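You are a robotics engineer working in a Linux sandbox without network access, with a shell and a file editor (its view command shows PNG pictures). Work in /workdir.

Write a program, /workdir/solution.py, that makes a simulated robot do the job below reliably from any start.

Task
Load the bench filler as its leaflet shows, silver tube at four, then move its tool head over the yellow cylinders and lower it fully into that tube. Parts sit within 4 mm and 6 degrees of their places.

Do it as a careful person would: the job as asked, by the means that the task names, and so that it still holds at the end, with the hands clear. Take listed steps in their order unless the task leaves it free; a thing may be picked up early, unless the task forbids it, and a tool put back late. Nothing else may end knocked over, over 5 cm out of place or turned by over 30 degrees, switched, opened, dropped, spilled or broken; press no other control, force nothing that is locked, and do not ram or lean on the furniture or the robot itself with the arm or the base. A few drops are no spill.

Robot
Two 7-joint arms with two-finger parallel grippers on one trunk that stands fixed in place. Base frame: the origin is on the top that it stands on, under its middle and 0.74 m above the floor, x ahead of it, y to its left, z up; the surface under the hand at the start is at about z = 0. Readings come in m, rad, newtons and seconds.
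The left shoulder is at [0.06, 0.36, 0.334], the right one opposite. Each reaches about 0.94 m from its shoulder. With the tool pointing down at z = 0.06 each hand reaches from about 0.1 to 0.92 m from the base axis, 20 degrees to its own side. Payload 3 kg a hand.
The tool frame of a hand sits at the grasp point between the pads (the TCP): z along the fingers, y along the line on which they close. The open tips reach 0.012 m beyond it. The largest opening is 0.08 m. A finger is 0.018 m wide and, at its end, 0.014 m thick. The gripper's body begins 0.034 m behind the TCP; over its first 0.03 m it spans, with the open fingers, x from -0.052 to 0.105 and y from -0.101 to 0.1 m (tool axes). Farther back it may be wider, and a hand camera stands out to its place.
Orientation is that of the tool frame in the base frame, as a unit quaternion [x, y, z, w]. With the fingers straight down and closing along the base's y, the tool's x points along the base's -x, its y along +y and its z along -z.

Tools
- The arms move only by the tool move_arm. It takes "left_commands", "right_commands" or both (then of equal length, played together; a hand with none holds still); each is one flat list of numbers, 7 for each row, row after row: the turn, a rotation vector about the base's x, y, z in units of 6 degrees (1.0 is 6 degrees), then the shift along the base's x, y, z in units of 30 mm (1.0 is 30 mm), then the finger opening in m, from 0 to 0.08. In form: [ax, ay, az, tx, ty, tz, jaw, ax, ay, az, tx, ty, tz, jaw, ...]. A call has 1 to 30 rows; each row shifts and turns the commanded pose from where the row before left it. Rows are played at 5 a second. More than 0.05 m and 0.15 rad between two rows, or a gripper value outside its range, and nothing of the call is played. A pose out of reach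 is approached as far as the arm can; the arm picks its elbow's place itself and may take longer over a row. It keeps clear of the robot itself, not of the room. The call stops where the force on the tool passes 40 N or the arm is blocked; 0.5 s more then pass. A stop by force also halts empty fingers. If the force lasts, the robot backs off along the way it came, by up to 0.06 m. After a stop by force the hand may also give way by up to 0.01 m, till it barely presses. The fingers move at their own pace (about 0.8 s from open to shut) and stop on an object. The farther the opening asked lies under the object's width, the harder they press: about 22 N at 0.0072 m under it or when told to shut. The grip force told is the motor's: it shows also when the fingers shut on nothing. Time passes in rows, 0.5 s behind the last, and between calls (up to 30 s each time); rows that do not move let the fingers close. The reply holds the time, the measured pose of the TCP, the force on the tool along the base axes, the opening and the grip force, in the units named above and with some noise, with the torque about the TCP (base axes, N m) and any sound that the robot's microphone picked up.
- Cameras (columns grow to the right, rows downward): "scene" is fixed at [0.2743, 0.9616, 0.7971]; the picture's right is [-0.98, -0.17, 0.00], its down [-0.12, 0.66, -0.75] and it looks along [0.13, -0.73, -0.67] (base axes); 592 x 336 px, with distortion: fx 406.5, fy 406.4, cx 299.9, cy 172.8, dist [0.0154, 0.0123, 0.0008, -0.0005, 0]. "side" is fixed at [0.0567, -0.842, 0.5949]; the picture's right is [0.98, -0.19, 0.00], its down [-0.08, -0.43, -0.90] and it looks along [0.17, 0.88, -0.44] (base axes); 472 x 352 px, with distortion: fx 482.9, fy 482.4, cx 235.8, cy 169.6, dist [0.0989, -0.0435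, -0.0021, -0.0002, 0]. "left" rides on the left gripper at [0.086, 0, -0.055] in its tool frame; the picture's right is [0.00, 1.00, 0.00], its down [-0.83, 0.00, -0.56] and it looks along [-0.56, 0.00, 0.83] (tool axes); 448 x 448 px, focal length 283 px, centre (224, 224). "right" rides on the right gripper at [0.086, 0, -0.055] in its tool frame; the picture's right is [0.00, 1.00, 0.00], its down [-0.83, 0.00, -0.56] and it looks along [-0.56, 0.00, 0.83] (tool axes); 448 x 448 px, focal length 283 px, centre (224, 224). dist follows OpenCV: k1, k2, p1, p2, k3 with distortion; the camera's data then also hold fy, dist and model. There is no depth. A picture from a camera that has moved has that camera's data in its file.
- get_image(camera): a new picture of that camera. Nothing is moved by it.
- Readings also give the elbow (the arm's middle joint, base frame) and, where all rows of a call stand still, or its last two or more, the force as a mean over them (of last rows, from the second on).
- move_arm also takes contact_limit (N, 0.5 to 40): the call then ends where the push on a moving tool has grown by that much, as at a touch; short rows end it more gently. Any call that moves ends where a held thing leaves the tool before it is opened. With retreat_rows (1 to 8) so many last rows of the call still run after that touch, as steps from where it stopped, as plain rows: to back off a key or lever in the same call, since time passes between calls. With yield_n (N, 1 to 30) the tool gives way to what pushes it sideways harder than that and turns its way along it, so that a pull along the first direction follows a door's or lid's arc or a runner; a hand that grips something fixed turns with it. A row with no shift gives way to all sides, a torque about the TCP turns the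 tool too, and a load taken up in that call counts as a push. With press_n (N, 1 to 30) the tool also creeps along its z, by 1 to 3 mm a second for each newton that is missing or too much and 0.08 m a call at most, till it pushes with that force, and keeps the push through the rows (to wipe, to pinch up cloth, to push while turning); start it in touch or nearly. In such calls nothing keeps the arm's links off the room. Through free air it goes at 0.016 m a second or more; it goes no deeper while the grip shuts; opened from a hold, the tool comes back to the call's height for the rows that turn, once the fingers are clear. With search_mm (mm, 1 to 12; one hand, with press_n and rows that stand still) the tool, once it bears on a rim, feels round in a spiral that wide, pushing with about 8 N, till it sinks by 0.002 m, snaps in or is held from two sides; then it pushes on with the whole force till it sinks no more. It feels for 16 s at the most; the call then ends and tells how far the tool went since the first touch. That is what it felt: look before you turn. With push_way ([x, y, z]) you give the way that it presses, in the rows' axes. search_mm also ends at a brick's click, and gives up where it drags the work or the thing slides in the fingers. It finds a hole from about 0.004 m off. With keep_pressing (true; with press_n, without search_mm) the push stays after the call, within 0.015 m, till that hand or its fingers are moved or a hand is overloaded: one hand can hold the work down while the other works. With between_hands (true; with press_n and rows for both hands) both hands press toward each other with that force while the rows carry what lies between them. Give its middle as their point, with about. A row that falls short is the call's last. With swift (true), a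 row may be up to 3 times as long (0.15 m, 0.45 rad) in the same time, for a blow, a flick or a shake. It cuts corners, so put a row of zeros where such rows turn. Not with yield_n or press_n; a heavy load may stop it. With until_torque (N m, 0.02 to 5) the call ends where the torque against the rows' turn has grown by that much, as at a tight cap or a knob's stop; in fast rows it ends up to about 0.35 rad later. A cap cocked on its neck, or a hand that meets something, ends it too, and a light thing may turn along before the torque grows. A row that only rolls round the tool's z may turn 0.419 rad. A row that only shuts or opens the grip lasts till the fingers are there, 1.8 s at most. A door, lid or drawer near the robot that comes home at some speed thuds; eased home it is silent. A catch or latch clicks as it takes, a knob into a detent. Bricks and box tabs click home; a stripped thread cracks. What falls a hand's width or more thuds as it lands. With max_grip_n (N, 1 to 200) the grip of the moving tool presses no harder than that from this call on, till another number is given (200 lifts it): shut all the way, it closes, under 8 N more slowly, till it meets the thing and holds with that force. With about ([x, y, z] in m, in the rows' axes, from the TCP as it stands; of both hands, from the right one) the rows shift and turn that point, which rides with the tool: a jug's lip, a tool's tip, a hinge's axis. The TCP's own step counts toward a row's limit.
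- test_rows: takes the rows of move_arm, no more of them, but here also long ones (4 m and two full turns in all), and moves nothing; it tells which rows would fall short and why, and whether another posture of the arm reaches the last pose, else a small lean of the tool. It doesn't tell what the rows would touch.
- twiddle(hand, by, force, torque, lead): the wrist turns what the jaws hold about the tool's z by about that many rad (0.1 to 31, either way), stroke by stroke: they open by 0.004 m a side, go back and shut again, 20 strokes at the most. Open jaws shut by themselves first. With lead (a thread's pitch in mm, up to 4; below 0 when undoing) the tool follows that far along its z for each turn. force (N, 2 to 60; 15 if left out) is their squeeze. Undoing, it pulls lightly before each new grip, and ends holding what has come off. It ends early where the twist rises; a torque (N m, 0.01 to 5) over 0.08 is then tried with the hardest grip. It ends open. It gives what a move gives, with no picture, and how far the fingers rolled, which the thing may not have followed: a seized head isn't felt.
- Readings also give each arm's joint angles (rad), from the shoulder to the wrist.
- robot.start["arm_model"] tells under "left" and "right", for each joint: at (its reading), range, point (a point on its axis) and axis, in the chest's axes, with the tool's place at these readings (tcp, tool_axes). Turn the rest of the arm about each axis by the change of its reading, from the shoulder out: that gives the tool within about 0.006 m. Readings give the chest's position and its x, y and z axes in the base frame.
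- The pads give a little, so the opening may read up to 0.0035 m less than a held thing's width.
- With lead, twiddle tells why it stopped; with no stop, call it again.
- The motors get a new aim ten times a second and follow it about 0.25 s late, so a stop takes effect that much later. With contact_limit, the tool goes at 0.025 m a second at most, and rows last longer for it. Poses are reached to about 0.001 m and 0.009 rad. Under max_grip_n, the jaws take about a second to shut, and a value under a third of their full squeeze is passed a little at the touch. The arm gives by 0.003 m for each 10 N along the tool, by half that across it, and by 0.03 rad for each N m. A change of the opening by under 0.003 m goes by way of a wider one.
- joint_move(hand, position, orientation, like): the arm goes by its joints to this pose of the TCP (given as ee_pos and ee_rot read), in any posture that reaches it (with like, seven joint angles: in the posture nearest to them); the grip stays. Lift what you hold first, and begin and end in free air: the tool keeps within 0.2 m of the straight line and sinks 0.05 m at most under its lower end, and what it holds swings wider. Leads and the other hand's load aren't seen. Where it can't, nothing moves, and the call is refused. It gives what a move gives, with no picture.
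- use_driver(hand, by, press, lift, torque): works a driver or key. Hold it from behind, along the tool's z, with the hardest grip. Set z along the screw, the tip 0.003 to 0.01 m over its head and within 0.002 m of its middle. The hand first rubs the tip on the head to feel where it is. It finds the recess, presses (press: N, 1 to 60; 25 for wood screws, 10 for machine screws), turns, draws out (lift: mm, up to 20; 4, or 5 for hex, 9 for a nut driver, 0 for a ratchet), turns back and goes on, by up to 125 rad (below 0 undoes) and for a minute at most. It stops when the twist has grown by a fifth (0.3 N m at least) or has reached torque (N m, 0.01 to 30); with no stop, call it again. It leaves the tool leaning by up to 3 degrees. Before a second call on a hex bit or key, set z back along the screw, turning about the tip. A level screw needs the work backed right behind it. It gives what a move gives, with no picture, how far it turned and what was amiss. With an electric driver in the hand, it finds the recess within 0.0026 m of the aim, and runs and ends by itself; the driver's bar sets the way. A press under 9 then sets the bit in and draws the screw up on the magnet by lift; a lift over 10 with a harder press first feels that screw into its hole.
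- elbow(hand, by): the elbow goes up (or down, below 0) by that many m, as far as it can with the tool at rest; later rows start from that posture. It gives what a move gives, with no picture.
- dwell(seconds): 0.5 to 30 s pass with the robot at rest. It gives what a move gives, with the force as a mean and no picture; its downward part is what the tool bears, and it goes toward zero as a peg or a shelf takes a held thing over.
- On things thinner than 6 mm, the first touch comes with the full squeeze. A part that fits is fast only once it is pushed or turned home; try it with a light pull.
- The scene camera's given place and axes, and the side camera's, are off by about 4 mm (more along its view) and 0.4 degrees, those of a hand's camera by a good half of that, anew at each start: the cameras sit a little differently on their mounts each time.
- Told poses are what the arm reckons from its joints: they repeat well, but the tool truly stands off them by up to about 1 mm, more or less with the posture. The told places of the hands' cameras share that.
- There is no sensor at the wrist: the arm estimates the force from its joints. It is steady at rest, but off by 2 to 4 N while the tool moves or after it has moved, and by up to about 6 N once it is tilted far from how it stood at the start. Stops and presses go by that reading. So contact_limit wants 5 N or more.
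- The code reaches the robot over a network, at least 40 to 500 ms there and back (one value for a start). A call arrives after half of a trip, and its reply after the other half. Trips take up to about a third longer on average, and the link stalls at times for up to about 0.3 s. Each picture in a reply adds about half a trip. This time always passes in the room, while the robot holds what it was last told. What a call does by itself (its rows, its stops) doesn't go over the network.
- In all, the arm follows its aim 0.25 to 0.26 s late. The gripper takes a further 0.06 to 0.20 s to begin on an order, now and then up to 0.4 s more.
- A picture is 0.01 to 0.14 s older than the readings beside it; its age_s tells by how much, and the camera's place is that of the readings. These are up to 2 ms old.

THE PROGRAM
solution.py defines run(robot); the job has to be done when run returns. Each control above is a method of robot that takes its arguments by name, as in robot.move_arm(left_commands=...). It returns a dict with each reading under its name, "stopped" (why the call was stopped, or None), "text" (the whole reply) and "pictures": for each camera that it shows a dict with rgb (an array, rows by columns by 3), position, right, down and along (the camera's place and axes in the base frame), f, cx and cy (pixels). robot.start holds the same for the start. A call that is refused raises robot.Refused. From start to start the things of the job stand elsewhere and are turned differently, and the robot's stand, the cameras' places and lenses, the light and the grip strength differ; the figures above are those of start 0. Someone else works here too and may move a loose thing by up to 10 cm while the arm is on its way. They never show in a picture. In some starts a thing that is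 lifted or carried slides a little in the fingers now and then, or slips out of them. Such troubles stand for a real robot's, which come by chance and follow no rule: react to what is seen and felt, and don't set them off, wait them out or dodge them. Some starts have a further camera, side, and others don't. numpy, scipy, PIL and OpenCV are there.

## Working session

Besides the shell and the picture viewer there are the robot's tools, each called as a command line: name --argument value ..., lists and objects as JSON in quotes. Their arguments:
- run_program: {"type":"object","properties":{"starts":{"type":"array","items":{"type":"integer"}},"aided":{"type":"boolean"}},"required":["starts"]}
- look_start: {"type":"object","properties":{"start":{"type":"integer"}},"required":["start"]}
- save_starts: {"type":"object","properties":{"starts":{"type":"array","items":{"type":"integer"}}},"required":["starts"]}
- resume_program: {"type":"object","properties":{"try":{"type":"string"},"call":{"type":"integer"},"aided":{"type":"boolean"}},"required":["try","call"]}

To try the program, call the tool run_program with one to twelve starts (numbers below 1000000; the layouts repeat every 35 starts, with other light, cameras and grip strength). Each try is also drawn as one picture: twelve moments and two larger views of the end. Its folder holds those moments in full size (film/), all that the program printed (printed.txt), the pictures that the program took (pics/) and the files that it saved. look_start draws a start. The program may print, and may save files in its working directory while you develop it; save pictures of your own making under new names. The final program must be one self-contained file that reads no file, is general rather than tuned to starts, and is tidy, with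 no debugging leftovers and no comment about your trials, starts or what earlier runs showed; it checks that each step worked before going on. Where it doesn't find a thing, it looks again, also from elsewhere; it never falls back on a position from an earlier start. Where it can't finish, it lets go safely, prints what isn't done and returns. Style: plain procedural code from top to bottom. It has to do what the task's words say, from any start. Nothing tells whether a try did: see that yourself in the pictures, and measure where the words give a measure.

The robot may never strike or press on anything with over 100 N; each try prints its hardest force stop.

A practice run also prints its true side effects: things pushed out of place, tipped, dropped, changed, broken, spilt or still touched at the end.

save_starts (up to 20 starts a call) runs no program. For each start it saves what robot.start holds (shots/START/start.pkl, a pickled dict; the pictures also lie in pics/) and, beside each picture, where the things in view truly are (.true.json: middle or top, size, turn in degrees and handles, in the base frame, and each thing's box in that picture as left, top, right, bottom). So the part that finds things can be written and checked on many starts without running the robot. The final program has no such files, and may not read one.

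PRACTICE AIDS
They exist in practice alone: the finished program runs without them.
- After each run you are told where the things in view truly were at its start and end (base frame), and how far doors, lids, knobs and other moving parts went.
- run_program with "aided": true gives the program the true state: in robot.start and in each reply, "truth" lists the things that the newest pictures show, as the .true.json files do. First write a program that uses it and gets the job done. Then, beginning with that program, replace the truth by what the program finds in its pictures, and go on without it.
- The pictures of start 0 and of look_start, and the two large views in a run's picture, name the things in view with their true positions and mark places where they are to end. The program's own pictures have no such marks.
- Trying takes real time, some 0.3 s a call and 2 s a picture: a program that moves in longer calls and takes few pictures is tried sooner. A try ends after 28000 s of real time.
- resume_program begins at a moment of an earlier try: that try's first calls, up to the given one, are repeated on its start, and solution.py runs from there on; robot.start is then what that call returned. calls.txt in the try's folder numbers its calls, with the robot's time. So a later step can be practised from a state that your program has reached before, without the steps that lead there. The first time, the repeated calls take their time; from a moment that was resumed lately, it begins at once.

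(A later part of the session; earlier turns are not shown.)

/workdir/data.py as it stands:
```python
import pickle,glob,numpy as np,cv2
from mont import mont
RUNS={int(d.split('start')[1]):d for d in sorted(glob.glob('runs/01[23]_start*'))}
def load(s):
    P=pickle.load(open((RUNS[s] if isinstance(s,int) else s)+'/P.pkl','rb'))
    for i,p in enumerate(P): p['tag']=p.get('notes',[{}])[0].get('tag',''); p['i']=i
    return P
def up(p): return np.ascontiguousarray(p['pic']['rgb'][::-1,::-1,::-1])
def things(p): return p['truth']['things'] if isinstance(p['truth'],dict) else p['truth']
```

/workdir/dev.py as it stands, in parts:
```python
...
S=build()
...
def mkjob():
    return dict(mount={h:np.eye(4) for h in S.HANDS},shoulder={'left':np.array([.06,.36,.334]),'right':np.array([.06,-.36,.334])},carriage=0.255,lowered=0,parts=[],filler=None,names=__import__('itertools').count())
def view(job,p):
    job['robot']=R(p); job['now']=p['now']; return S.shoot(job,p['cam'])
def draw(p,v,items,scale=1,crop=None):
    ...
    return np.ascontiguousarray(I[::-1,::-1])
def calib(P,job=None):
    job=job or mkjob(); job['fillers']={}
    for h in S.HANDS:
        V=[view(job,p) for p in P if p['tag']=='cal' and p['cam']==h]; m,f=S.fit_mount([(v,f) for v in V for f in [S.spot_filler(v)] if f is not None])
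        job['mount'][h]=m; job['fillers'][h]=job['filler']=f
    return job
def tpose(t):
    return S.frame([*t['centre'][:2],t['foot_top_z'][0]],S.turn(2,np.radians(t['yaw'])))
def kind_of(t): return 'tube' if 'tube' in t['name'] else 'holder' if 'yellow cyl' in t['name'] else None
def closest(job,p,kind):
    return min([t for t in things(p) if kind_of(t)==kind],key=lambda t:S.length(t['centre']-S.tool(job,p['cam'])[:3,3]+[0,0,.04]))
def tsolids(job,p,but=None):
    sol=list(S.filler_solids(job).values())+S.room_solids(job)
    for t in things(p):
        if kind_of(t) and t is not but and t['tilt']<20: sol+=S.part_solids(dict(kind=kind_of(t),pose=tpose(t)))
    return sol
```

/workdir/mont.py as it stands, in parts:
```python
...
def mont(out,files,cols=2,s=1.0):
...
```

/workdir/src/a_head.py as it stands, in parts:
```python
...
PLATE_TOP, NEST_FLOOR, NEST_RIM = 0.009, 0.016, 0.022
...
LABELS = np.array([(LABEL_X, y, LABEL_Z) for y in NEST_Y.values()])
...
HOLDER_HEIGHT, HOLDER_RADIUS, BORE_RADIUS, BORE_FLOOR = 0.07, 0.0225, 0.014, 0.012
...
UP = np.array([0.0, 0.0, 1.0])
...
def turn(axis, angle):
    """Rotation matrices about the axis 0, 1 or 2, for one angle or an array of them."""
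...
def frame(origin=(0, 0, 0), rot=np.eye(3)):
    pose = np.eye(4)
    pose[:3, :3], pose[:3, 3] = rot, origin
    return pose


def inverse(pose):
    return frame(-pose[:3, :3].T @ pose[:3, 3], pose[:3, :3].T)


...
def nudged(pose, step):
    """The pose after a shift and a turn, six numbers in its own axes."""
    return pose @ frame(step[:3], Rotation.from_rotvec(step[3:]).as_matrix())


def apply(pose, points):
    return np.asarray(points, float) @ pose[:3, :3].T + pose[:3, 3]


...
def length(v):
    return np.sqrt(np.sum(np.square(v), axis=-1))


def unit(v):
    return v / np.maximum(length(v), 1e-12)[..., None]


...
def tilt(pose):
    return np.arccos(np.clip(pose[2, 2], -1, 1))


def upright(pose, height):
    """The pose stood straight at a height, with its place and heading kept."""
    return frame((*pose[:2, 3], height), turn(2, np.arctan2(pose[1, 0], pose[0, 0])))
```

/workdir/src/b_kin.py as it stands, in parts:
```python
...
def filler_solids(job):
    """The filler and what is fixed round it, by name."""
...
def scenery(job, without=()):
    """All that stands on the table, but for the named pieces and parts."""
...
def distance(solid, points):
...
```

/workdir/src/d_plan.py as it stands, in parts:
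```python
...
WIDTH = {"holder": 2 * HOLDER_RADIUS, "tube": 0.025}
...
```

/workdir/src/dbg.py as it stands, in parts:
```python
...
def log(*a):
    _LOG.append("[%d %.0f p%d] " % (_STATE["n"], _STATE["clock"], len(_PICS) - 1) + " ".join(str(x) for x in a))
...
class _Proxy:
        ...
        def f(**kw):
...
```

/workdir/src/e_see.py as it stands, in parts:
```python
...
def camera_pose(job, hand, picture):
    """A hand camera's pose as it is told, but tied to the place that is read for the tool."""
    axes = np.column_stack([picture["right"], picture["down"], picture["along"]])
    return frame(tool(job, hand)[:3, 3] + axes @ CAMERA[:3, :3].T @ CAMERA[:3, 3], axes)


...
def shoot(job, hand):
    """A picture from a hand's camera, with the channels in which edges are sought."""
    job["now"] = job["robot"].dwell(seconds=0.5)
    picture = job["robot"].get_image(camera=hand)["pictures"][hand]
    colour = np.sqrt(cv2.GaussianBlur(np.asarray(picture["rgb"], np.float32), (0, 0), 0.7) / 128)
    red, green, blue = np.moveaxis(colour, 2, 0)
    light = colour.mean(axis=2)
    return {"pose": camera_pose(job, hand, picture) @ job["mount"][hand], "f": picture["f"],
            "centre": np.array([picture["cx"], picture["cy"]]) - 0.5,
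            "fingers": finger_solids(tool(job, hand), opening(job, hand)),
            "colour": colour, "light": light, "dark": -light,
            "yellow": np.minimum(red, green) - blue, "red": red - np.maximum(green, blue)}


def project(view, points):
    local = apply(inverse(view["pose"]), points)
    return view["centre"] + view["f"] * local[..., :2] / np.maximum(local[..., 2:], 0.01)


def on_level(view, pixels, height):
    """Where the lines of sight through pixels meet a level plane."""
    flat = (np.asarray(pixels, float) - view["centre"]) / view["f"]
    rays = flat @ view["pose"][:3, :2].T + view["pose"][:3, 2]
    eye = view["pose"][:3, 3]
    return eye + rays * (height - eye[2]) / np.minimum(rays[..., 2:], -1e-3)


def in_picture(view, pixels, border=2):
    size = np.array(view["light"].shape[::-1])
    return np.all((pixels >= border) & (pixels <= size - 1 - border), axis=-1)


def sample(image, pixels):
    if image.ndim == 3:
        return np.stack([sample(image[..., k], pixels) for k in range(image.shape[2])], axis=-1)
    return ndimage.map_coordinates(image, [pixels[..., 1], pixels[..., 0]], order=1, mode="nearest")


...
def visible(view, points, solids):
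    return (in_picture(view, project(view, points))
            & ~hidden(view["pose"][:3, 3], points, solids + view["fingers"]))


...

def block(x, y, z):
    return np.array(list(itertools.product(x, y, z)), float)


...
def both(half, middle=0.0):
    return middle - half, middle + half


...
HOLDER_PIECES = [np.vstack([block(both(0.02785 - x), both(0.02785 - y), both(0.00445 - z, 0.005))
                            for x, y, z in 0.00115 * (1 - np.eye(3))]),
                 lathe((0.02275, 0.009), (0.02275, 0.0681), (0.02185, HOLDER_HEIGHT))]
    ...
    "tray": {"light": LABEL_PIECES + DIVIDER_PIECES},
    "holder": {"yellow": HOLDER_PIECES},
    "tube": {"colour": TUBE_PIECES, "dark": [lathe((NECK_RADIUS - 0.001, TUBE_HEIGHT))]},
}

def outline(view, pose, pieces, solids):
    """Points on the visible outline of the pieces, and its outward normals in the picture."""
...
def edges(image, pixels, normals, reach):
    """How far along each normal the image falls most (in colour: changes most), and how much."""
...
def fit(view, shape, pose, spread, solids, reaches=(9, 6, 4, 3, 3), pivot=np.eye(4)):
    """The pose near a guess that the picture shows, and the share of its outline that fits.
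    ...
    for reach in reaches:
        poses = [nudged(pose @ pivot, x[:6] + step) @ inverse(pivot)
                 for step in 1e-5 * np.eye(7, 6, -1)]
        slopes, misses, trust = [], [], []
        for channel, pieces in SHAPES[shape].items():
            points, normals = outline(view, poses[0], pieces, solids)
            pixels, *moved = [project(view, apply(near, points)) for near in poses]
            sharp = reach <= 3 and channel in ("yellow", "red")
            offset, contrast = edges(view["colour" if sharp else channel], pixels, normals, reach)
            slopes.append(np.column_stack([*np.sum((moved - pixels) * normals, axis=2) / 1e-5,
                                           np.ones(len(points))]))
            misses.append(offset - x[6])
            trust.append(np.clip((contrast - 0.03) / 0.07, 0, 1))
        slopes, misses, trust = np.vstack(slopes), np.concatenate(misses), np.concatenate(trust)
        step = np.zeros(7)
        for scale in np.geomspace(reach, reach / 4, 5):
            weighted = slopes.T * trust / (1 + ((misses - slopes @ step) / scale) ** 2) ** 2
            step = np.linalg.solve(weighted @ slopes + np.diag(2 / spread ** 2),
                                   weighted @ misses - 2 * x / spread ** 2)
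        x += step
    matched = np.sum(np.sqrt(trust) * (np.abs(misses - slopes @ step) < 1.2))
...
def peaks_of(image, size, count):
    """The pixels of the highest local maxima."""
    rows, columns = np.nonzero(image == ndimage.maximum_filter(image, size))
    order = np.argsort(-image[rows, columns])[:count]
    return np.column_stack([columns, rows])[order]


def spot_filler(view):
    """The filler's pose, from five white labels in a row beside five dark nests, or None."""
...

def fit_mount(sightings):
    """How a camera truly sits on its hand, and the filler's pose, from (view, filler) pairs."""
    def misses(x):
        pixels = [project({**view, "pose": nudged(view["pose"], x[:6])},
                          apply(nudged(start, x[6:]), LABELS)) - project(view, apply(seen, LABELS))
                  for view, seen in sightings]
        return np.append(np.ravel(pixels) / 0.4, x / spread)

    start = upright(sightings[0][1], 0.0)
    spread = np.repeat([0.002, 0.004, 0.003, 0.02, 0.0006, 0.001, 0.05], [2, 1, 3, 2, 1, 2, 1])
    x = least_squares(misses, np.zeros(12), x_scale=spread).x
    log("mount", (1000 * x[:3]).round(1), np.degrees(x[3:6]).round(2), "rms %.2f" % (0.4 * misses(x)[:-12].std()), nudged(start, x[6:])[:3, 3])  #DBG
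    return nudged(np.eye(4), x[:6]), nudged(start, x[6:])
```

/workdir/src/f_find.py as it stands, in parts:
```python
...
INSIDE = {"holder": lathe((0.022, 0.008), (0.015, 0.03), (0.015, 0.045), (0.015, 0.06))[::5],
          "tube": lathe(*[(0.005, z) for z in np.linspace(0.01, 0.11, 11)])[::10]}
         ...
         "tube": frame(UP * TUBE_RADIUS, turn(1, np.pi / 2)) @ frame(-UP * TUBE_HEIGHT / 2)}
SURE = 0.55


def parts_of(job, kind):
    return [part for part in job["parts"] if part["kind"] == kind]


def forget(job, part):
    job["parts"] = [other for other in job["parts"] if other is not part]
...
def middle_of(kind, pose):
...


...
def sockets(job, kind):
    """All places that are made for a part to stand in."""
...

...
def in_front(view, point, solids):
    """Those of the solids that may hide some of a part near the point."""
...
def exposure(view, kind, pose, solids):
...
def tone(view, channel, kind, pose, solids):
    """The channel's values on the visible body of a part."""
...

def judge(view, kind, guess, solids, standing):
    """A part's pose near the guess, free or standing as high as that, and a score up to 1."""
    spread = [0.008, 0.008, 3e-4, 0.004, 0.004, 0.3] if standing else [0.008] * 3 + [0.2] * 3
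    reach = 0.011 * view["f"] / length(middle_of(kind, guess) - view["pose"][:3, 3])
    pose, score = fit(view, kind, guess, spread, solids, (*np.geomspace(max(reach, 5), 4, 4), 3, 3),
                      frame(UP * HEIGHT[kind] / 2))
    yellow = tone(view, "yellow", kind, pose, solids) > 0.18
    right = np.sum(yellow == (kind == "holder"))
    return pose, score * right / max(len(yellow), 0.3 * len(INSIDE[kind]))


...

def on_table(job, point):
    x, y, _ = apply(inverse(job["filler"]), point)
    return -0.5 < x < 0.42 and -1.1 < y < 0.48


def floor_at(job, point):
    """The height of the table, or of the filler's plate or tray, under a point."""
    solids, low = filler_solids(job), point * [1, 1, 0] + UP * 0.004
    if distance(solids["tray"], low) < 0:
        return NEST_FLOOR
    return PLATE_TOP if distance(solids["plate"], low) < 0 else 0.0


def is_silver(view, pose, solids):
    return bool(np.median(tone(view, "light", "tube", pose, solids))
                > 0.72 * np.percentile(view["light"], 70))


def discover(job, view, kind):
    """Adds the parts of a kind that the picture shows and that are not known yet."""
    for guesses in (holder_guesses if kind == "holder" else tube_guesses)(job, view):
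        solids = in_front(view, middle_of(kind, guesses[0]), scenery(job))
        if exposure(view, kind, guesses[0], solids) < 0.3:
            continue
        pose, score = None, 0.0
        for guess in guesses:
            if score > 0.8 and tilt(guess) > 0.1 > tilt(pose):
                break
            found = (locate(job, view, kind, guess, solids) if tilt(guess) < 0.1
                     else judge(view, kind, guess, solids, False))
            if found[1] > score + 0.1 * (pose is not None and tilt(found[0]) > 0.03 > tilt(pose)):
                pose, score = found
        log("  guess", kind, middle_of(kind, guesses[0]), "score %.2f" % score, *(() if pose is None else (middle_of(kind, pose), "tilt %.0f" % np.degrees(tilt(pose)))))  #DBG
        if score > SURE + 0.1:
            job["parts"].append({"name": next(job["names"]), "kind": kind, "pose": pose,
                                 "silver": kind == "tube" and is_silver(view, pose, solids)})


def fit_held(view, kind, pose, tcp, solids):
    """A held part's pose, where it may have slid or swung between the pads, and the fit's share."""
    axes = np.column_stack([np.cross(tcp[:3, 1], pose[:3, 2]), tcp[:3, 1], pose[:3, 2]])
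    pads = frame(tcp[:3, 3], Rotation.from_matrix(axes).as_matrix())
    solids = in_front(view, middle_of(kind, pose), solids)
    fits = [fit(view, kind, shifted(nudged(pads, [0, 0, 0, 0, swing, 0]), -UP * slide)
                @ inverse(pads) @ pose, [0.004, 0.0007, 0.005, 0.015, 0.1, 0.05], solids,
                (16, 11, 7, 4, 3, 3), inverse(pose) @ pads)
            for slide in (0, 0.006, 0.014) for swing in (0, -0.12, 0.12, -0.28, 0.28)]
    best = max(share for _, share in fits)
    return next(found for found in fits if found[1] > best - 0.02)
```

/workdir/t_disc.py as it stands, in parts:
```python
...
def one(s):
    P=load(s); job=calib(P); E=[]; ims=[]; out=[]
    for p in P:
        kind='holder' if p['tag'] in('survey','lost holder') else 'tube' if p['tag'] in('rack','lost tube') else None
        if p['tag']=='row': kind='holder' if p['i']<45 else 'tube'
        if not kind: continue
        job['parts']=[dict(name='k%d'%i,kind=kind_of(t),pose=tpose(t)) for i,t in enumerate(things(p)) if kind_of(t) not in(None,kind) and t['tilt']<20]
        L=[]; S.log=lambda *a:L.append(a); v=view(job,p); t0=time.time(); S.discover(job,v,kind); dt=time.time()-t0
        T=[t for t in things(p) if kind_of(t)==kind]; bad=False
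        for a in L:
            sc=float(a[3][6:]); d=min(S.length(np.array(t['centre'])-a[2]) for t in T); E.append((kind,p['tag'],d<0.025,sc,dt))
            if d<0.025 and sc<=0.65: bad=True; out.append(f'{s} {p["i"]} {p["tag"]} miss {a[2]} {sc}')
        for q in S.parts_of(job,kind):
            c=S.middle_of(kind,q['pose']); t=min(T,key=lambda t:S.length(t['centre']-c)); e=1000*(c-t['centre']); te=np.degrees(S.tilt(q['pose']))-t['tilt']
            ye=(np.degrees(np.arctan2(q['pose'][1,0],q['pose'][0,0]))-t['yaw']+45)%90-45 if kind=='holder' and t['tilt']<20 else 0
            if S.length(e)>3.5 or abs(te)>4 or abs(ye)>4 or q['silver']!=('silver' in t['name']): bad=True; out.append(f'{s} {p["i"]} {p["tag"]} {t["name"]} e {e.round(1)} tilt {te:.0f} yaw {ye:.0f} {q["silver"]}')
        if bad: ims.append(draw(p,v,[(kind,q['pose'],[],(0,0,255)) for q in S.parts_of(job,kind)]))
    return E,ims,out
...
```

View /workdir/start0/pics/000_scene.png

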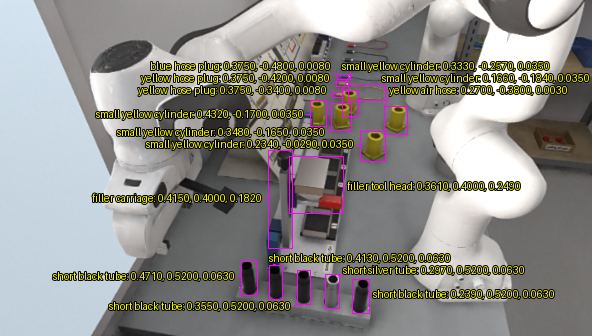

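View /workdir/v/a.png

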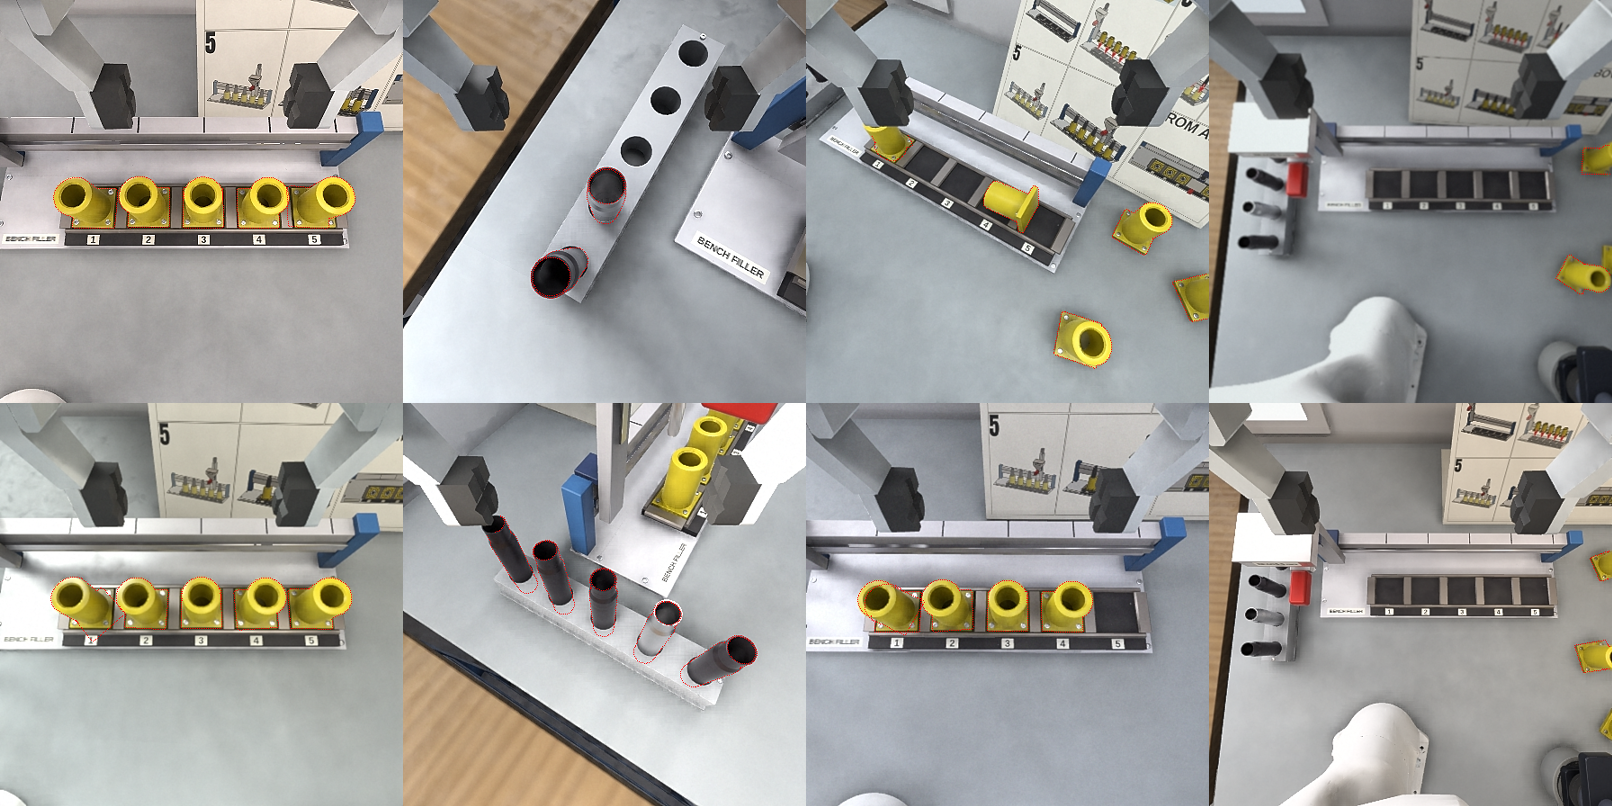

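```bash
cd /workdir && python - <<'E'
import re
s=open('src/e_see.py').read()
s=s.replace('''            offset, contrast = edges(view["colour" if sharp else channel], pixels, normals, reach)
''','''            offset, contrast = edges(view["colour" if sharp else channel], pixels, normals, reach)
            if sharp:
                contrast *= ((sample(view[channel], pixels - 3 * normals) > HUE)
                             & (sample(view[channel], pixels + 3 * normals) < HUE + 0.05))
''')
s=s.replace('''def block(x, y, z):''','''HUE = 0.18


def block(x, y, z):''')
open('src/e_see.py','w').write(s)

s=open('src/f_find.py').read()
a=s.index('def judge('); b=s.index('def fit_held(')
new='''def on_table(job, point):
    x, y, _ = apply(inverse(job["filler"]), point)
    return -0.5 < x < 0.42 and -1.1 < y < 0.48


def floor_at(job, point):
    """The height of the table, or of the filler's plate or tray, under a point."""
    solids, low = filler_solids(job), point * [1, 1, 0] + UP * 0.004
    if distance(solids["tray"], low) < 0:
        return NEST_RIM
    return PLATE_TOP if distance(solids["plate"], low) < 0 else 0.0


def judge(view, kind, guess, state, solids):
    """A part's pose near a guess, as far off it as its state allows, and a score up to 1."""
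    spread, handicap = STATES[state]
    middle = middle_of(kind, guess)
    reach = max(1.4 * spread[0] * view["f"] / length(middle - view["pose"][:3, 3]), 5)
    pose, share = fit(view, kind, guess, spread, solids, (*np.geomspace(reach, 4, 4), 3, 3),
                      inverse(guess) @ frame(middle))
    yellow = tone(view, "yellow", kind, pose, solids) > HUE
    right = np.sum(yellow == (kind == "holder")) / max(len(yellow), 0.3 * len(INSIDE[kind]))
    return pose, share * right - handicap


def locate(job, view, kind, guesses, solids):
    """The best pose and its score from (pose, state) guesses at one place; plain states go first."""
    near = [(socket, "seated") for socket in sockets(job, kind)
            if length(middle_of(kind, socket) - middle_of(kind, guesses[0][0])) < 0.03]
    best = guesses[0][0], 0.0
    for guess, state in near + [guess for guess in guesses if guess[1] != "seated"]:
        if best[1] < 0.97 - STATES[state][1]:
            best = max(best, judge(view, kind, guess, state, solids), key=lambda found: found[1])
    return best


def holder_guesses(job, view):
    """For each yellow patch that no known holder accounts for, the poses that it may have."""
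    mask = np.uint8(ndimage.binary_fill_holes(view["yellow"] > HUE + 0.07))
    for _ in range(8):
        for part, corners in itertools.product(parts_of(job, "holder"), HOLDER_PIECES):
            pixels = project(view, apply(part["pose"], corners * [1.1, 1.1, 1]))
            cv2.fillConvexPoly(mask, cv2.convexHull(pixels.astype(np.int32)), 0)
        depth = ndimage.distance_transform_edt(mask)
        pixel = peaks_of(cv2.GaussianBlur(depth, (0, 0), 3), 3, 1)[0]
        point = on_level(view, pixel, HOLDER_HEIGHT / 2)
        radius = depth[pixel[1], pixel[0]]
        if radius < 5:
            return
        cv2.circle(mask, pixel.tolist(), int(1.5 * radius), 0, -1)
        if radius * length(point - view["pose"][:3, 3]) / view["f"] > 0.013 and on_table(job, point):
            floor = floor_at(job, on_level(view, pixel, 0.05))
            yield [(frame(on_level(view, pixel, floor + height), turn(2, heading) @ turn(1, lean))
                    @ frame(-UP * HOLDER_HEIGHT / 2), state)
                   for state, lean, height, headings in (("standing", 0, 0.035, (0, 30, 60)),
                                                         ("lying", 1.66, 0.025, range(0, 360, 30)),
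                                                         ("free", 0.15, 0.035, range(0, 360, 90)),
                                                         ("free", 1.57, 0.025, range(0, 360, 30)),
                                                         ("free", 0.7, 0.035, range(0, 360, 45)))
                   for heading in np.radians(headings)]


def tube_guesses(job, view):
    """The poses that tubes may have, in lists that belong to one place each."""
    for socket in sockets(job, "tube"):
        yield [(socket, "seated")]


def is_silver(view, pose, solids):
    return bool(np.median(tone(view, "light", "tube", pose, solids))
                > 0.72 * np.percentile(view["light"], 70))


def is_taken(job, kind, pose):
    return any(length(middle_of(kind, pose) - middle_of(kind, part["pose"])) < 0.85 * WIDTH[kind]
               for part in parts_of(job, kind))


def discover(job, view, kind):
    """Adds the parts of a kind that the picture shows and that are not known yet."""
    for guesses in (holder_guesses if kind == "holder" else tube_guesses)(job, view):
        solids = in_front(view, middle_of(kind, guesses[0][0]), scenery(job))
        if is_taken(job, kind, guesses[0][0]) or exposure(view, kind, guesses[0][0], solids) < 0.3:
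            continue
        pose, score = locate(job, view, kind, guesses, solids)
        log("  guess", kind, middle_of(kind, guesses[0][0]), "score %.2f" % score, middle_of(kind, pose), "tilt %.0f" % np.degrees(tilt(pose)))  #DBG
        if (score > SURE and not is_taken(job, kind, pose)
                and in_picture(view, project(view, apply(pose, INSIDE[kind]))).mean() > 0.8):
            job["parts"].append({"name": next(job["names"]), "kind": kind, "pose": pose,
                                 "silver": kind == "tube" and is_silver(view, pose, solids)})


'''
s=s[:a]+new+s[b:]
s=s.replace('SURE = 0.55\n','''SURE = 0.55

# For each way that a part may rest: how far it may be off a guess, and its score's handicap.
STATES = {"seated": ([4e-4, 4e-4, 5e-5, 0.001, 0.001, 0.005], 0.0),
          "standing": ([0.008, 0.008, 5e-5, 0.001, 0.001, 0.3], 0.08),
          "lying": ([0.008, 0.008, 1e-4, 0.002, 0.002, 0.3], 0.12),
          "free": ([0.008, 0.008, 0.008, 0.2, 0.2, 0.2], 0.22)}
''')
open('src/f_find.py','w').write(s)
E
sed -i 's/sc<=0.65/sc<=0.55/' t_disc.py; export OMP_NUM_THREADS=1 && time python t_disc.py
```

```text
0 37 row small yellow cylinder e [-3.  -4.6  6. ] tilt 0 yaw 4 False
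0 38 rack short silver tube e [-0.7  0.4 -0.4] tilt 0 yaw 0 False
1 9 survey miss [ 0.3973 -0.2231  0.035 ] 0.55
1 36 row small yellow cylinder e [-1.7 -0.1  6. ] tilt 0 yaw -0 False
1 36 row small yellow cylinder e [-3.3 -2.8  6. ] tilt 0 yaw 0 False
1 37 rack short silver tube e [-1.4  0.4 -0.8] tilt 0 yaw 0 False
1 58 lost tube short silver tube e [ 0.   1.1 -0.8] tilt 0 yaw 0 False
1 59 lost tube short silver tube e [ 0.   0.7 -0.8] tilt 0 yaw 0 False
1 70 row miss [0.3584 0.1193 0.0853] 0.5
1 70 row miss [0.3584 0.0433 0.0853] 0.51
2 36 row small yellow cylinder e [-3.  -2.3  6. ] tilt 0 yaw -0 False
2 37 rack short silver tube e [-0.   0.1 -1.1] tilt 0 yaw 0 False
4 0 survey small yellow cylinder e [ 3.2 19.  -0.7] tilt 39 yaw 3 False
4 25 lost holder small yellow cylinder e [-1.6 -2.2  5. ] tilt -3 yaw 0 False
4 25 lost holder small yellow cylinder e [ 0.  -1.7 -4. ] tilt 95 yaw -31 False
4 26 lost holder small yellow cylinder e [ 2.9 12.1 -7.6] tilt 3 yaw -5 False
4 27 lost holder small yellow cylinder e [-1.5 -1.9  5. ] tilt -3 yaw 0 False
4 38 row small yellow cylinder e [0.5 3.6 3. ] tilt -7 yaw 1 False
4 38 row small yellow cylinder e [-0.4 -0.   5. ] tilt -2 yaw 0 False
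4 39 rack miss [0.298  0.57   0.0624] 0.47
4 66 row miss [0.3602 0.2709 0.0855] 0.47
4 66 row miss [0.3597 0.0429 0.0855] 0.23
5 0 survey miss [ 0.4062 -0.0863  0.035 ] 0.45
5 36 row small yellow cylinder e [-2.5  2.2  6. ] tilt 0 yaw -1 False
5 36 row small yellow cylinder e [ 2.1 -0.4 -3.1] tilt 2 yaw -1 False
5 37 rack short silver tube e [-0.2  0.2 -0.5] tilt 0 yaw 0 False
5 38 rack miss [0.297  0.5702 0.0625] 0.48
5 64 row miss [0.3602 0.0432 0.0854] 0.53
6 36 row small yellow cylinder e [-3.3 -2.2  6. ] tilt 0 yaw 0 False
6 37 rack short silver tube e [-2.3  0.3 -0.5] tilt 0 yaw 0 False
7 37 rack short silver tube e [ 0.6  0.2 -0.6] tilt 0 yaw 0 False
7 64 row miss [0.3597 0.1189 0.0853] 0.49
8 37 rack short silver tube e [-1.   0.3 -0.5] tilt 0 yaw 0 False
8 64 row miss [0.3594 0.1192 0.0855] 0.25
9 0 survey small yellow cylinder e [ 3.3 17.4 -3.7] tilt 39 yaw -3 False
9 0 survey small yellow cylinder e [-1.4  5.3  4.9] tilt 2 yaw -0 False
9 31 row miss [0.3653 0.3565 0.057 ] 0.45
9 31 row small yellow cylinder e [-3.5 -0.5  6. ] tilt 0 yaw 1 False
9 31 row small yellow cylinder e [-2.9  1.4  6. ] tilt 0 yaw -3 False
9 31 row small yellow cylinder e [-3.1 -3.   6. ] tilt 0 yaw -1 False
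9 32 rack miss [0.2353 0.5706 0.0614] 0.28
9 32 rack miss [0.2933 0.5711 0.0614] 0.44
9 32 rack miss [0.3513 0.5716 0.0615] 0.49
9 32 rack miss [0.4093 0.5721 0.0615] 0.4
9 32 rack miss [0.4673 0.5726 0.0615] 0.3
('holder', 'lost holder', np.False_) 4 [0.34 0.42 0.68 0.77 0.78] 1.2
('holder', 'lost holder', np.True_) 8 [0.68 0.7  0.85 0.91 0.92] 0.8
('holder', 'row', np.True_) 57 [0.45 0.71 0.81 0.94 0.98] 1.2
('holder', 'survey', np.False_) 16 [0.   0.   0.   0.36 0.44] 1.8
('holder', 'survey', np.True_) 149 [0.39 0.69 0.78 0.87 0.92] 1.5
('tube', 'lost tube', np.False_) 17 [0.07 0.12 0.17 0.25 0.3 ] 0.2
('tube', 'lost tube', np.True_) 11 [0.68 0.71 0.78 0.94 0.95] 0.1
('tube', 'rack', np.False_) 13 [0.   0.   0.   0.02 0.04] 0.2
('tube', 'rack', np.True_) 120 [0.16 0.44 0.73 0.89 1.  ] 0.1
('tube', 'row', np.False_) 2 [0.03 0.03 0.04 0.04 0.04] 0.1
('tube', 'row', np.True_) 58 [0.23 0.37 0.68 0.9  0.95] 0.1
44
real	0m54.761s
user	1m35.898s
sys	0m1.497s
```

```bash
cd /workdir && cat >> dev.py <<'E'
def drawm(p,v,items,scale=3,crop=(300,300)):
    I=cv2.resize(np.ascontiguousarray(p['pic']['rgb'][...,::-1]),None,fx=scale,fy=scale,interpolation=cv2.INTER_CUBIC); c=None
    for shape,pose,solids in items:
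        for ch,pieces in S.SHAPES[shape].items():
            pts,n=S.outline(v,pose,pieces,solids); px=S.project(v,S.apply(pose,pts))
            if c is None: c=(S.project(v,S.apply(pose,np.vstack(pieces)))+0.5)*scale; c=(c.min(0)+c.max(0))/2
            if not len(pts): continue
            sharp=ch in('yellow','red'); off,con=S.edges(v['colour' if sharp else ch],px,n,3)
            pol=(S.sample(v[ch],px-3*n)>S.HUE)&(S.sample(v[ch],px+3*n)<S.HUE+0.05) if sharp else con>-1
            for u,o,k,g in zip(px,off,con,pol):
                col=(255,0,255) if not g else (255,0,0) if k<0.06 else (0,255,0) if abs(o)<1.2 else (0,0,255)
                cv2.circle(I,tuple(np.round((u+0.5)*scale-0.5).astype(int)),1,col,-1)
    if crop: I=cv2.getRectSubPix(I,crop,tuple(np.round(c)+0.5))
    return np.ascontiguousarray(I[::-1,::-1])
def label(I,t):
    cv2.putText(I,t,(3,14),0,0.45,(0,0,0),3); cv2.putText(I,t,(3,14),0,0.45,(255,255,255),1); return I
E
cat > t10.py <<'E'
from dev import *
ims=[]
for s,i,kind,ks in ((0,37,'holder',(0,3)),(1,36,'holder',(0,4)),(5,36,'holder',(0,4)),(1,70,'tube',(2,3)),(8,64,'tube',(2,3)),(4,66,'tube',(0,3)),(4,39,'tube',(6,)),(5,38,'tube',(6,7))):
    P=load(s); job=calib(P); p=P[i]; job['filler']=job['fillers'][p['cam']]; v=view(job,p)
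    for k in ks:
        g=S.sockets(job,kind)[k]; t=min([t for t in things(p) if kind_of(t)==kind],key=lambda t:S.length(t['centre']-S.middle_of(kind,g)))
        sol=tsolids(job,p,t); pose,sc=S.judge(v,kind,g,'seated',sol)
        ims.append(label(drawm(p,v,[(kind,pose,sol)]),f'{s} {i} {k} {sc:.2f} {(1000*(S.middle_of(kind,pose)-t["centre"])).round(1)} {t["tilt"]}'))
mont('v/a.png',ims,5)
for s in sorted(RUNS):
    P=load(s); job=calib(P); print(s,[(f[:3,3].round(4),round(np.degrees(f[1,0]),2)) for f in job['fillers'].values()],[sum(p['tag']=='cal' and p['cam']==h for p in P) for h in S.HANDS])
E
python t10.py
```

```text
0 [(array([0.3599, 0.1443, 0.0001]), np.float64(0.07)), (array([0.3599, 0.1454, 0.    ]), np.float64(0.1))] [4, 4]
1 [(array([0.36  , 0.1952, 0.    ]), np.float64(0.12)), (array([ 0.3584,  0.1953, -0.0002]), np.float64(-0.01))] [4, 4]
2 [(array([ 0.36  ,  0.1955, -0.0003]), np.float64(0.22)), (array([ 0.3597,  0.1949, -0.0006]), np.float64(-0.07))] [4, 4]
4 [(array([0.36  , 0.1951, 0.0006]), np.float64(0.36)), (array([ 0.36  ,  0.1948, -0.    ]), np.float64(-0.14))] [4, 4]
5 [(array([ 0.3599,  0.1957, -0.0008]), np.float64(-0.3)), (array([ 0.3601,  0.1952, -0.    ]), np.float64(0.02))] [4, 4]
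6 [(array([0.3597, 0.0955, 0.0001]), np.float64(0.25)), (array([ 0.3597,  0.0957, -0.0001]), np.float64(0.33))] [4, 4]
7 [(array([ 0.3595,  0.1951, -0.0001]), np.float64(0.02)), (array([ 0.3599,  0.1949, -0.0002]), np.float64(-0.14))] [4, 4]
8 [(array([ 0.3601,  0.195 , -0.0003]), np.float64(-0.09)), (array([0.3593, 0.1952, 0.    ]), np.float64(0.06))] [4, 4]
9 [(array([ 0.3603,  0.1946, -0.0001]), np.float64(-0.09)), (array([ 0.3596,  0.1967, -0.0011]), np.float64(0.5))] [4, 4]
10 [(array([ 0.3599,  0.2445, -0.0005]), np.float64(0.11)), (array([ 0.3599,  0.2446, -0.0001]), np.float64(0.07))] [4, 3]
11 [(array([ 0.3597,  0.1954, -0.0008]), np.float64(0.08)), (array([0.3611, 0.1943, 0.0002]), np.float64(-0.2))] [4, 4]
12 [(array([0.3603, 0.1447, 0.    ]), np.float64(0.07)), (array([0.3594, 0.1445, 0.0001]), np.float64(-0.2))] [4, 4]
```

View /workdir/v/a.png

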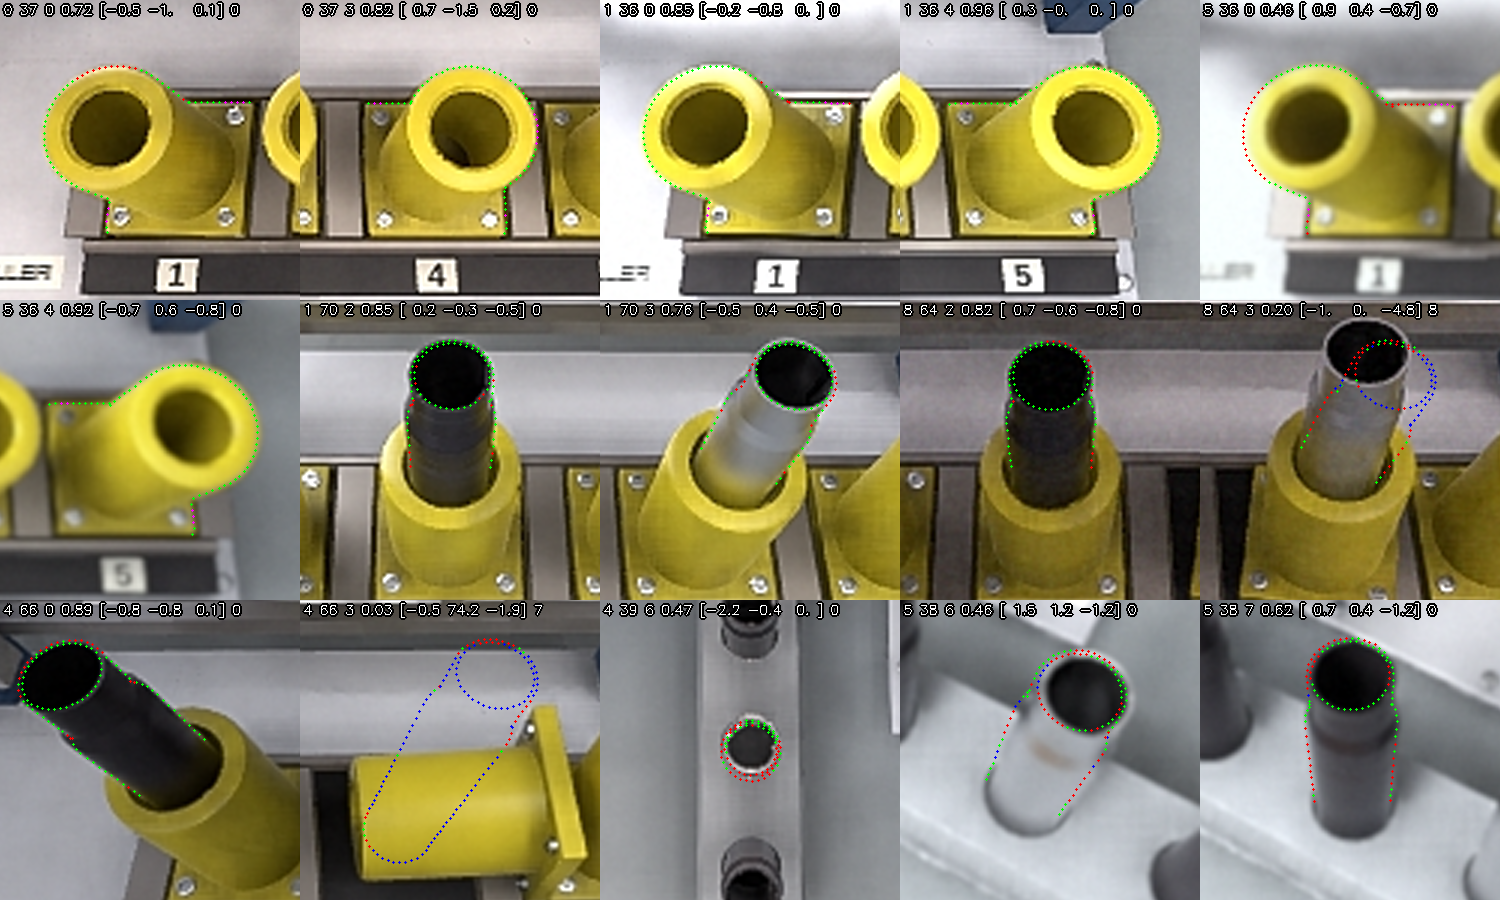

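```bash
cd /workdir && python - <<'E'
s=open('src/e_see.py').read()
a=s.index('def fit_mount(')
s=s[:a]+'''def fit_mounts(sightings):
    """How the cameras truly sit on the hands, and the filler's pose, from (view, filler) pairs."""
    def unpack(x):
        return ({"left": nudged(np.eye(4), x[:6]), "right": nudged(np.eye(4), x[6:12])},
                nudged(upright(sightings[0][1], 0.0), x[12:]))

    def misses(x):
        mounts, filler = unpack(x)
        pixels = [project({**view, "pose": view["pose"] @ mounts[view["hand"]]}, apply(filler, LABELS))
                  - project(view, apply(seen, LABELS)) for view, seen in sightings]
        return np.append(np.ravel(pixels) / 0.4, x / spread)

    spread = np.array([0.002, 0.002, 0.004, 0.003, 0.003, 0.003] * 2
                      + [0.02, 0.02, 0.0006, 0.001, 0.001, 0.05])
    x = least_squares(misses, np.zeros(18), x_scale=spread).x
    log("mounts", (1000 * x[[0, 1, 2, 6, 7, 8]]).round(1), np.degrees(x[[3, 4, 5, 9, 10, 11]]).round(2), "rms %.2f" % (0.4 * misses(x)[:-18].std()), unpack(x)[1][:3, 3], np.degrees(unpack(x)[1][1, 0]).round(2))  #DBG
    return unpack(x)


'''
s=s.replace('''    return {"pose": camera_pose(job, hand, picture) @ job["mount"][hand], "f": picture["f"],
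            "centre": np.array([picture["cx"], picture["cy"]]) - 0.5,''','''    return {"hand": hand, "pose": camera_pose(job, hand, picture) @ job["mount"][hand],
            "f": picture["f"], "centre": np.array([picture["cx"], picture["cy"]]) - 0.5,''')
s=s.replace('''    "holder": {"yellow": HOLDER_PIECES},
''','''    "holder": {"yellow": HOLDER_PIECES},
    "sunk holder": {"yellow": [np.maximum(corners, [-1, -1, 0.0066]) for corners in HOLDER_PIECES]},
''')
open('src/e_see.py','w').write(s)
s=open('src/f_find.py').read()
s=s.replace('''    pose, share = fit(view, kind, guess, spread, solids, (*np.geomspace(reach, 4, 4), 3, 3),''','''    shape = "sunk holder" if (kind, state) == ("holder", "seated") else kind
    pose, share = fit(view, shape, guess, spread, solids, (*np.geomspace(reach, 4, 4), 3, 3),''')
s=s.replace('reach = max(1.4 * spread[0] * view["f"] / length(middle - view["pose"][:3, 3]), 5)','reach = max((spread[0] + 0.003) * view["f"] / length(middle - view["pose"][:3, 3]), 5)')
s=s.replace('"seated": ([4e-4, 4e-4, 5e-5, 0.001, 0.001, 0.005], 0.0)','"seated": ([0.001, 0.001, 2e-5, 0.002, 0.002, 0.01], 0.0)')
open('src/f_find.py','w').write(s)
s=open('dev.py').read()
a=s.index('def calib('); b=s.index('def tpose')
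s=s[:a]+'''def calib(P,job=None):
    job=job or mkjob()
    V=[view(job,p) for p in P if p['tag']=='cal']; job['mount'],job['filler']=S.fit_mounts([(v,f) for v in V for f in [S.spot_filler(v)] if f is not None])
    return job
'''+s[b:]
open('dev.py','w').write(s)
E
cat > t11.py <<'E'
from dev import *
from multiprocessing import Pool
def one(s):
    P=load(s); job=calib(P); E=[]; F=[]
    for p in P:
        if not p['tag'].startswith(('row','rack','left','hover')): continue
        v=view(job,p)
        for t in things(p):
            kind=kind_of(t)
            if not kind: continue
            g=min(S.sockets(job,kind),key=lambda g:S.length(t['centre']-S.middle_of(kind,g)))
            d=S.length(t['centre']-S.middle_of(kind,g))
            if d>0.02: continue
            sol=S.in_front(v,np.array(t['centre']),tsolids(job,p,t)); ex=S.exposure(v,kind,g,sol)
            inpic=S.in_picture(v,S.project(v,S.apply(g,S.INSIDE[kind]))).mean()
            if ex<0.35 or inpic<0.95: continue
            main=p['tag'] in('row','rack') or t is closest(job,p,kind)
            pose,sc=S.judge(v,kind,g,'seated',sol)
            E.append((kind,p['tag'].split()[0],main,t['tilt']<2,sc,1000*S.length(S.middle_of(kind,pose)-t['centre']),s,p['i'],t['tilt']))
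            if kind=='tube' and t['tilt']<2:
                eye=S.apply(S.inverse(pose),v['pose'][:3,3]); ob=np.degrees(np.arctan2(S.length(eye[:2]),eye[2]-0.08))
                side=S.unit(eye*[1,1,0])*0.0128
                pts=S.apply(pose,[S.turn(2,a)@side+S.UP*z for a in(-.6,0,.6) for z in np.linspace(.01,.085,10)]); pts=pts[S.visible(v,pts,sol)]
                if len(pts)>5 and ob>18: l=np.median(S.sample(v['light'],S.project(v,pts))); F.append(('silver' in t['name'],p['tag'].split()[0],l,l/np.percentile(v['light'],70)))
    return E,F,(job['filler'][:3,3],np.degrees(job['filler'][1,0]))
R_=Pool(2).map(one,sorted(RUNS)); E=sum([r[0] for r in R_],[]); F=sum([r[1] for r in R_],[])
print([round(r[2][1],2) for r in R_])
for key in sorted({e[:4] for e in E}):
    x=np.array([e[4:] for e in E if e[:4]==key]); print(key,len(x),np.percentile(x[:,0],[0,3,10,50,100]).round(2),np.percentile(x[:,1],[50,100]).round(1),x[np.argmin(x[:,0]) if key[3] else np.argmax(x[:,0]),2:])
for key in sorted({e[:2] for e in F}):
    x=np.array([e[2:] for e in F if e[:2]==key]); print(key,len(x),np.percentile(x,[0,5,50,95,100],axis=0).T.round(2).tolist())
E
export OMP_NUM_THREADS=1; time python t11.py
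```

```text
[np.float64(0.12), np.float64(-0.09), np.float64(0.05), np.float64(0.11), np.float64(-0.1), np.float64(0.29), np.float64(-0.01), np.float64(-0.08), np.float64(0.11), np.float64(0.1), np.float64(0.13), np.float64(-0.16)]
('holder', 'hover', False, True) 1 [0.57 0.57 0.57 0.57 0.57] [0.3 0.3] [ 7. 39.  0.]
('holder', 'hover', True, True) 20 [0.45 0.48 0.56 0.76 0.92] [1.2 2.3] [ 2. 54.  0.]
('holder', 'left', False, False) 8 [0.03 0.03 0.04 0.25 0.37] [ 7.9 21. ] [ 8. 35.  9.]
('holder', 'left', False, True) 120 [0.32 0.45 0.58 0.86 1.  ] [1.  3.7] [ 1. 30.  0.]
('holder', 'left', True, False) 5 [0.09 0.1  0.15 0.47 0.5 ] [ 5.5 19.3] [ 4. 37.  7.]
('holder', 'left', True, True) 108 [0.55 0.62 0.71 0.93 0.99] [0.8 3.3] [ 2. 48.  0.]
('holder', 'rack', True, True) 22 [0.17 0.19 0.24 0.68 0.87] [0.8 2.3] [12. 32.  0.]
('holder', 'row', True, False) 6 [0.02 0.02 0.02 0.2  0.52] [ 7.3 19.5] [ 4. 66.  7.]
('holder', 'row', True, True) 106 [0.43 0.59 0.7  0.86 0.97] [0.8 2.7] [ 6. 64.  0.]
('tube', 'hover', False, True) 85 [0.55 0.61 0.65 0.79 0.92] [ 1.3 12. ] [ 5. 54.  0.]
('tube', 'hover', True, True) 63 [0.57 0.6  0.63 0.8  0.89] [1.  3.9] [ 5. 59.  0.]
('tube', 'left', False, False) 1 [0.29 0.29 0.29 0.29 0.29] [4.9 4.9] [ 8. 63.  8.]
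('tube', 'left', False, True) 69 [0.44 0.58 0.64 0.82 0.93] [ 1.4 12. ] [11. 53.  0.]
('tube', 'left', True, False) 2 [0.23 0.24 0.25 0.29 0.35] [3.7 5.3] [ 8. 58.  8.]
('tube', 'left', True, True) 57 [0.3  0.5  0.58 0.78 0.87] [ 1.2 12.3] [ 9. 58.  0.]
('tube', 'rack', True, True) 120 [0.56 0.6  0.67 0.85 0.98] [1.1 2.5] [ 4. 39.  0.]
('tube', 'row', True, False) 2 [0.27 0.27 0.28 0.33 0.39] [3.7 4.9] [ 4. 66.  7.]
('tube', 'row', True, True) 56 [0.35 0.49 0.59 0.81 0.95] [ 1.2 12.1] [12. 59.  0.]
(False, 'hover') 105 [[0.41, 0.46, 0.6, 0.73, 0.8], [0.4, 0.44, 0.53, 0.62, 0.71]]
(False, 'left') 87 [[0.41, 0.45, 0.52, 0.66, 0.8], [0.41, 0.42, 0.47, 0.58, 0.68]]
(False, 'rack') 61 [[0.45, 0.49, 0.65, 0.8, 0.83], [0.43, 0.47, 0.55, 0.67, 0.68]]
(False, 'row') 46 [[0.41, 0.42, 0.51, 0.59, 0.62], [0.37, 0.39, 0.45, 0.5, 0.53]]
(True, 'hover') 35 [[0.84, 0.87, 1.02, 1.12, 1.13], [0.8, 0.82, 0.87, 0.91, 1.0]]
(True, 'left') 31 [[0.77, 0.78, 0.88, 1.06, 1.09], [0.7, 0.72, 0.78, 0.92, 0.93]]
(True, 'rack') 12 [[0.88, 0.92, 1.11, 1.17, 1.17], [0.88, 0.9, 0.93, 0.94, 0.95]]
(True, 'row') 10 [[0.79, 0.8, 0.83, 0.95, 0.95], [0.68, 0.7, 0.76, 0.79, 0.8]]
real	0m27.699s
user	0m52.128s
sys	0m0.641s
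```

```bash
cd /workdir && cat > t12.py <<'E'
from dev import *
ims=[]
S.SHAPES['handle']={'red':[S.block((-0.067,-0.022),S.both(0.011),(0.198,0.22))]}
for s in (0,2,5):
    P=load(s); job=calib(P); n=0
    for p in P:
        if p['tag'] in('carriage','head','handle'):
            v=view(job,p); y=0.255 if p['tag']=='carriage' else -0.076; n+=p['tag']=='head'
            ims.append(label(draw(p,v,[('handle',job['filler']@S.frame((0,y,-0.04*(n==2))),[],(0,255,0))]),p['tag']))
mont('v/a.png',ims,4,0.9)
E
python t12.py
```

```text
(no output)
```

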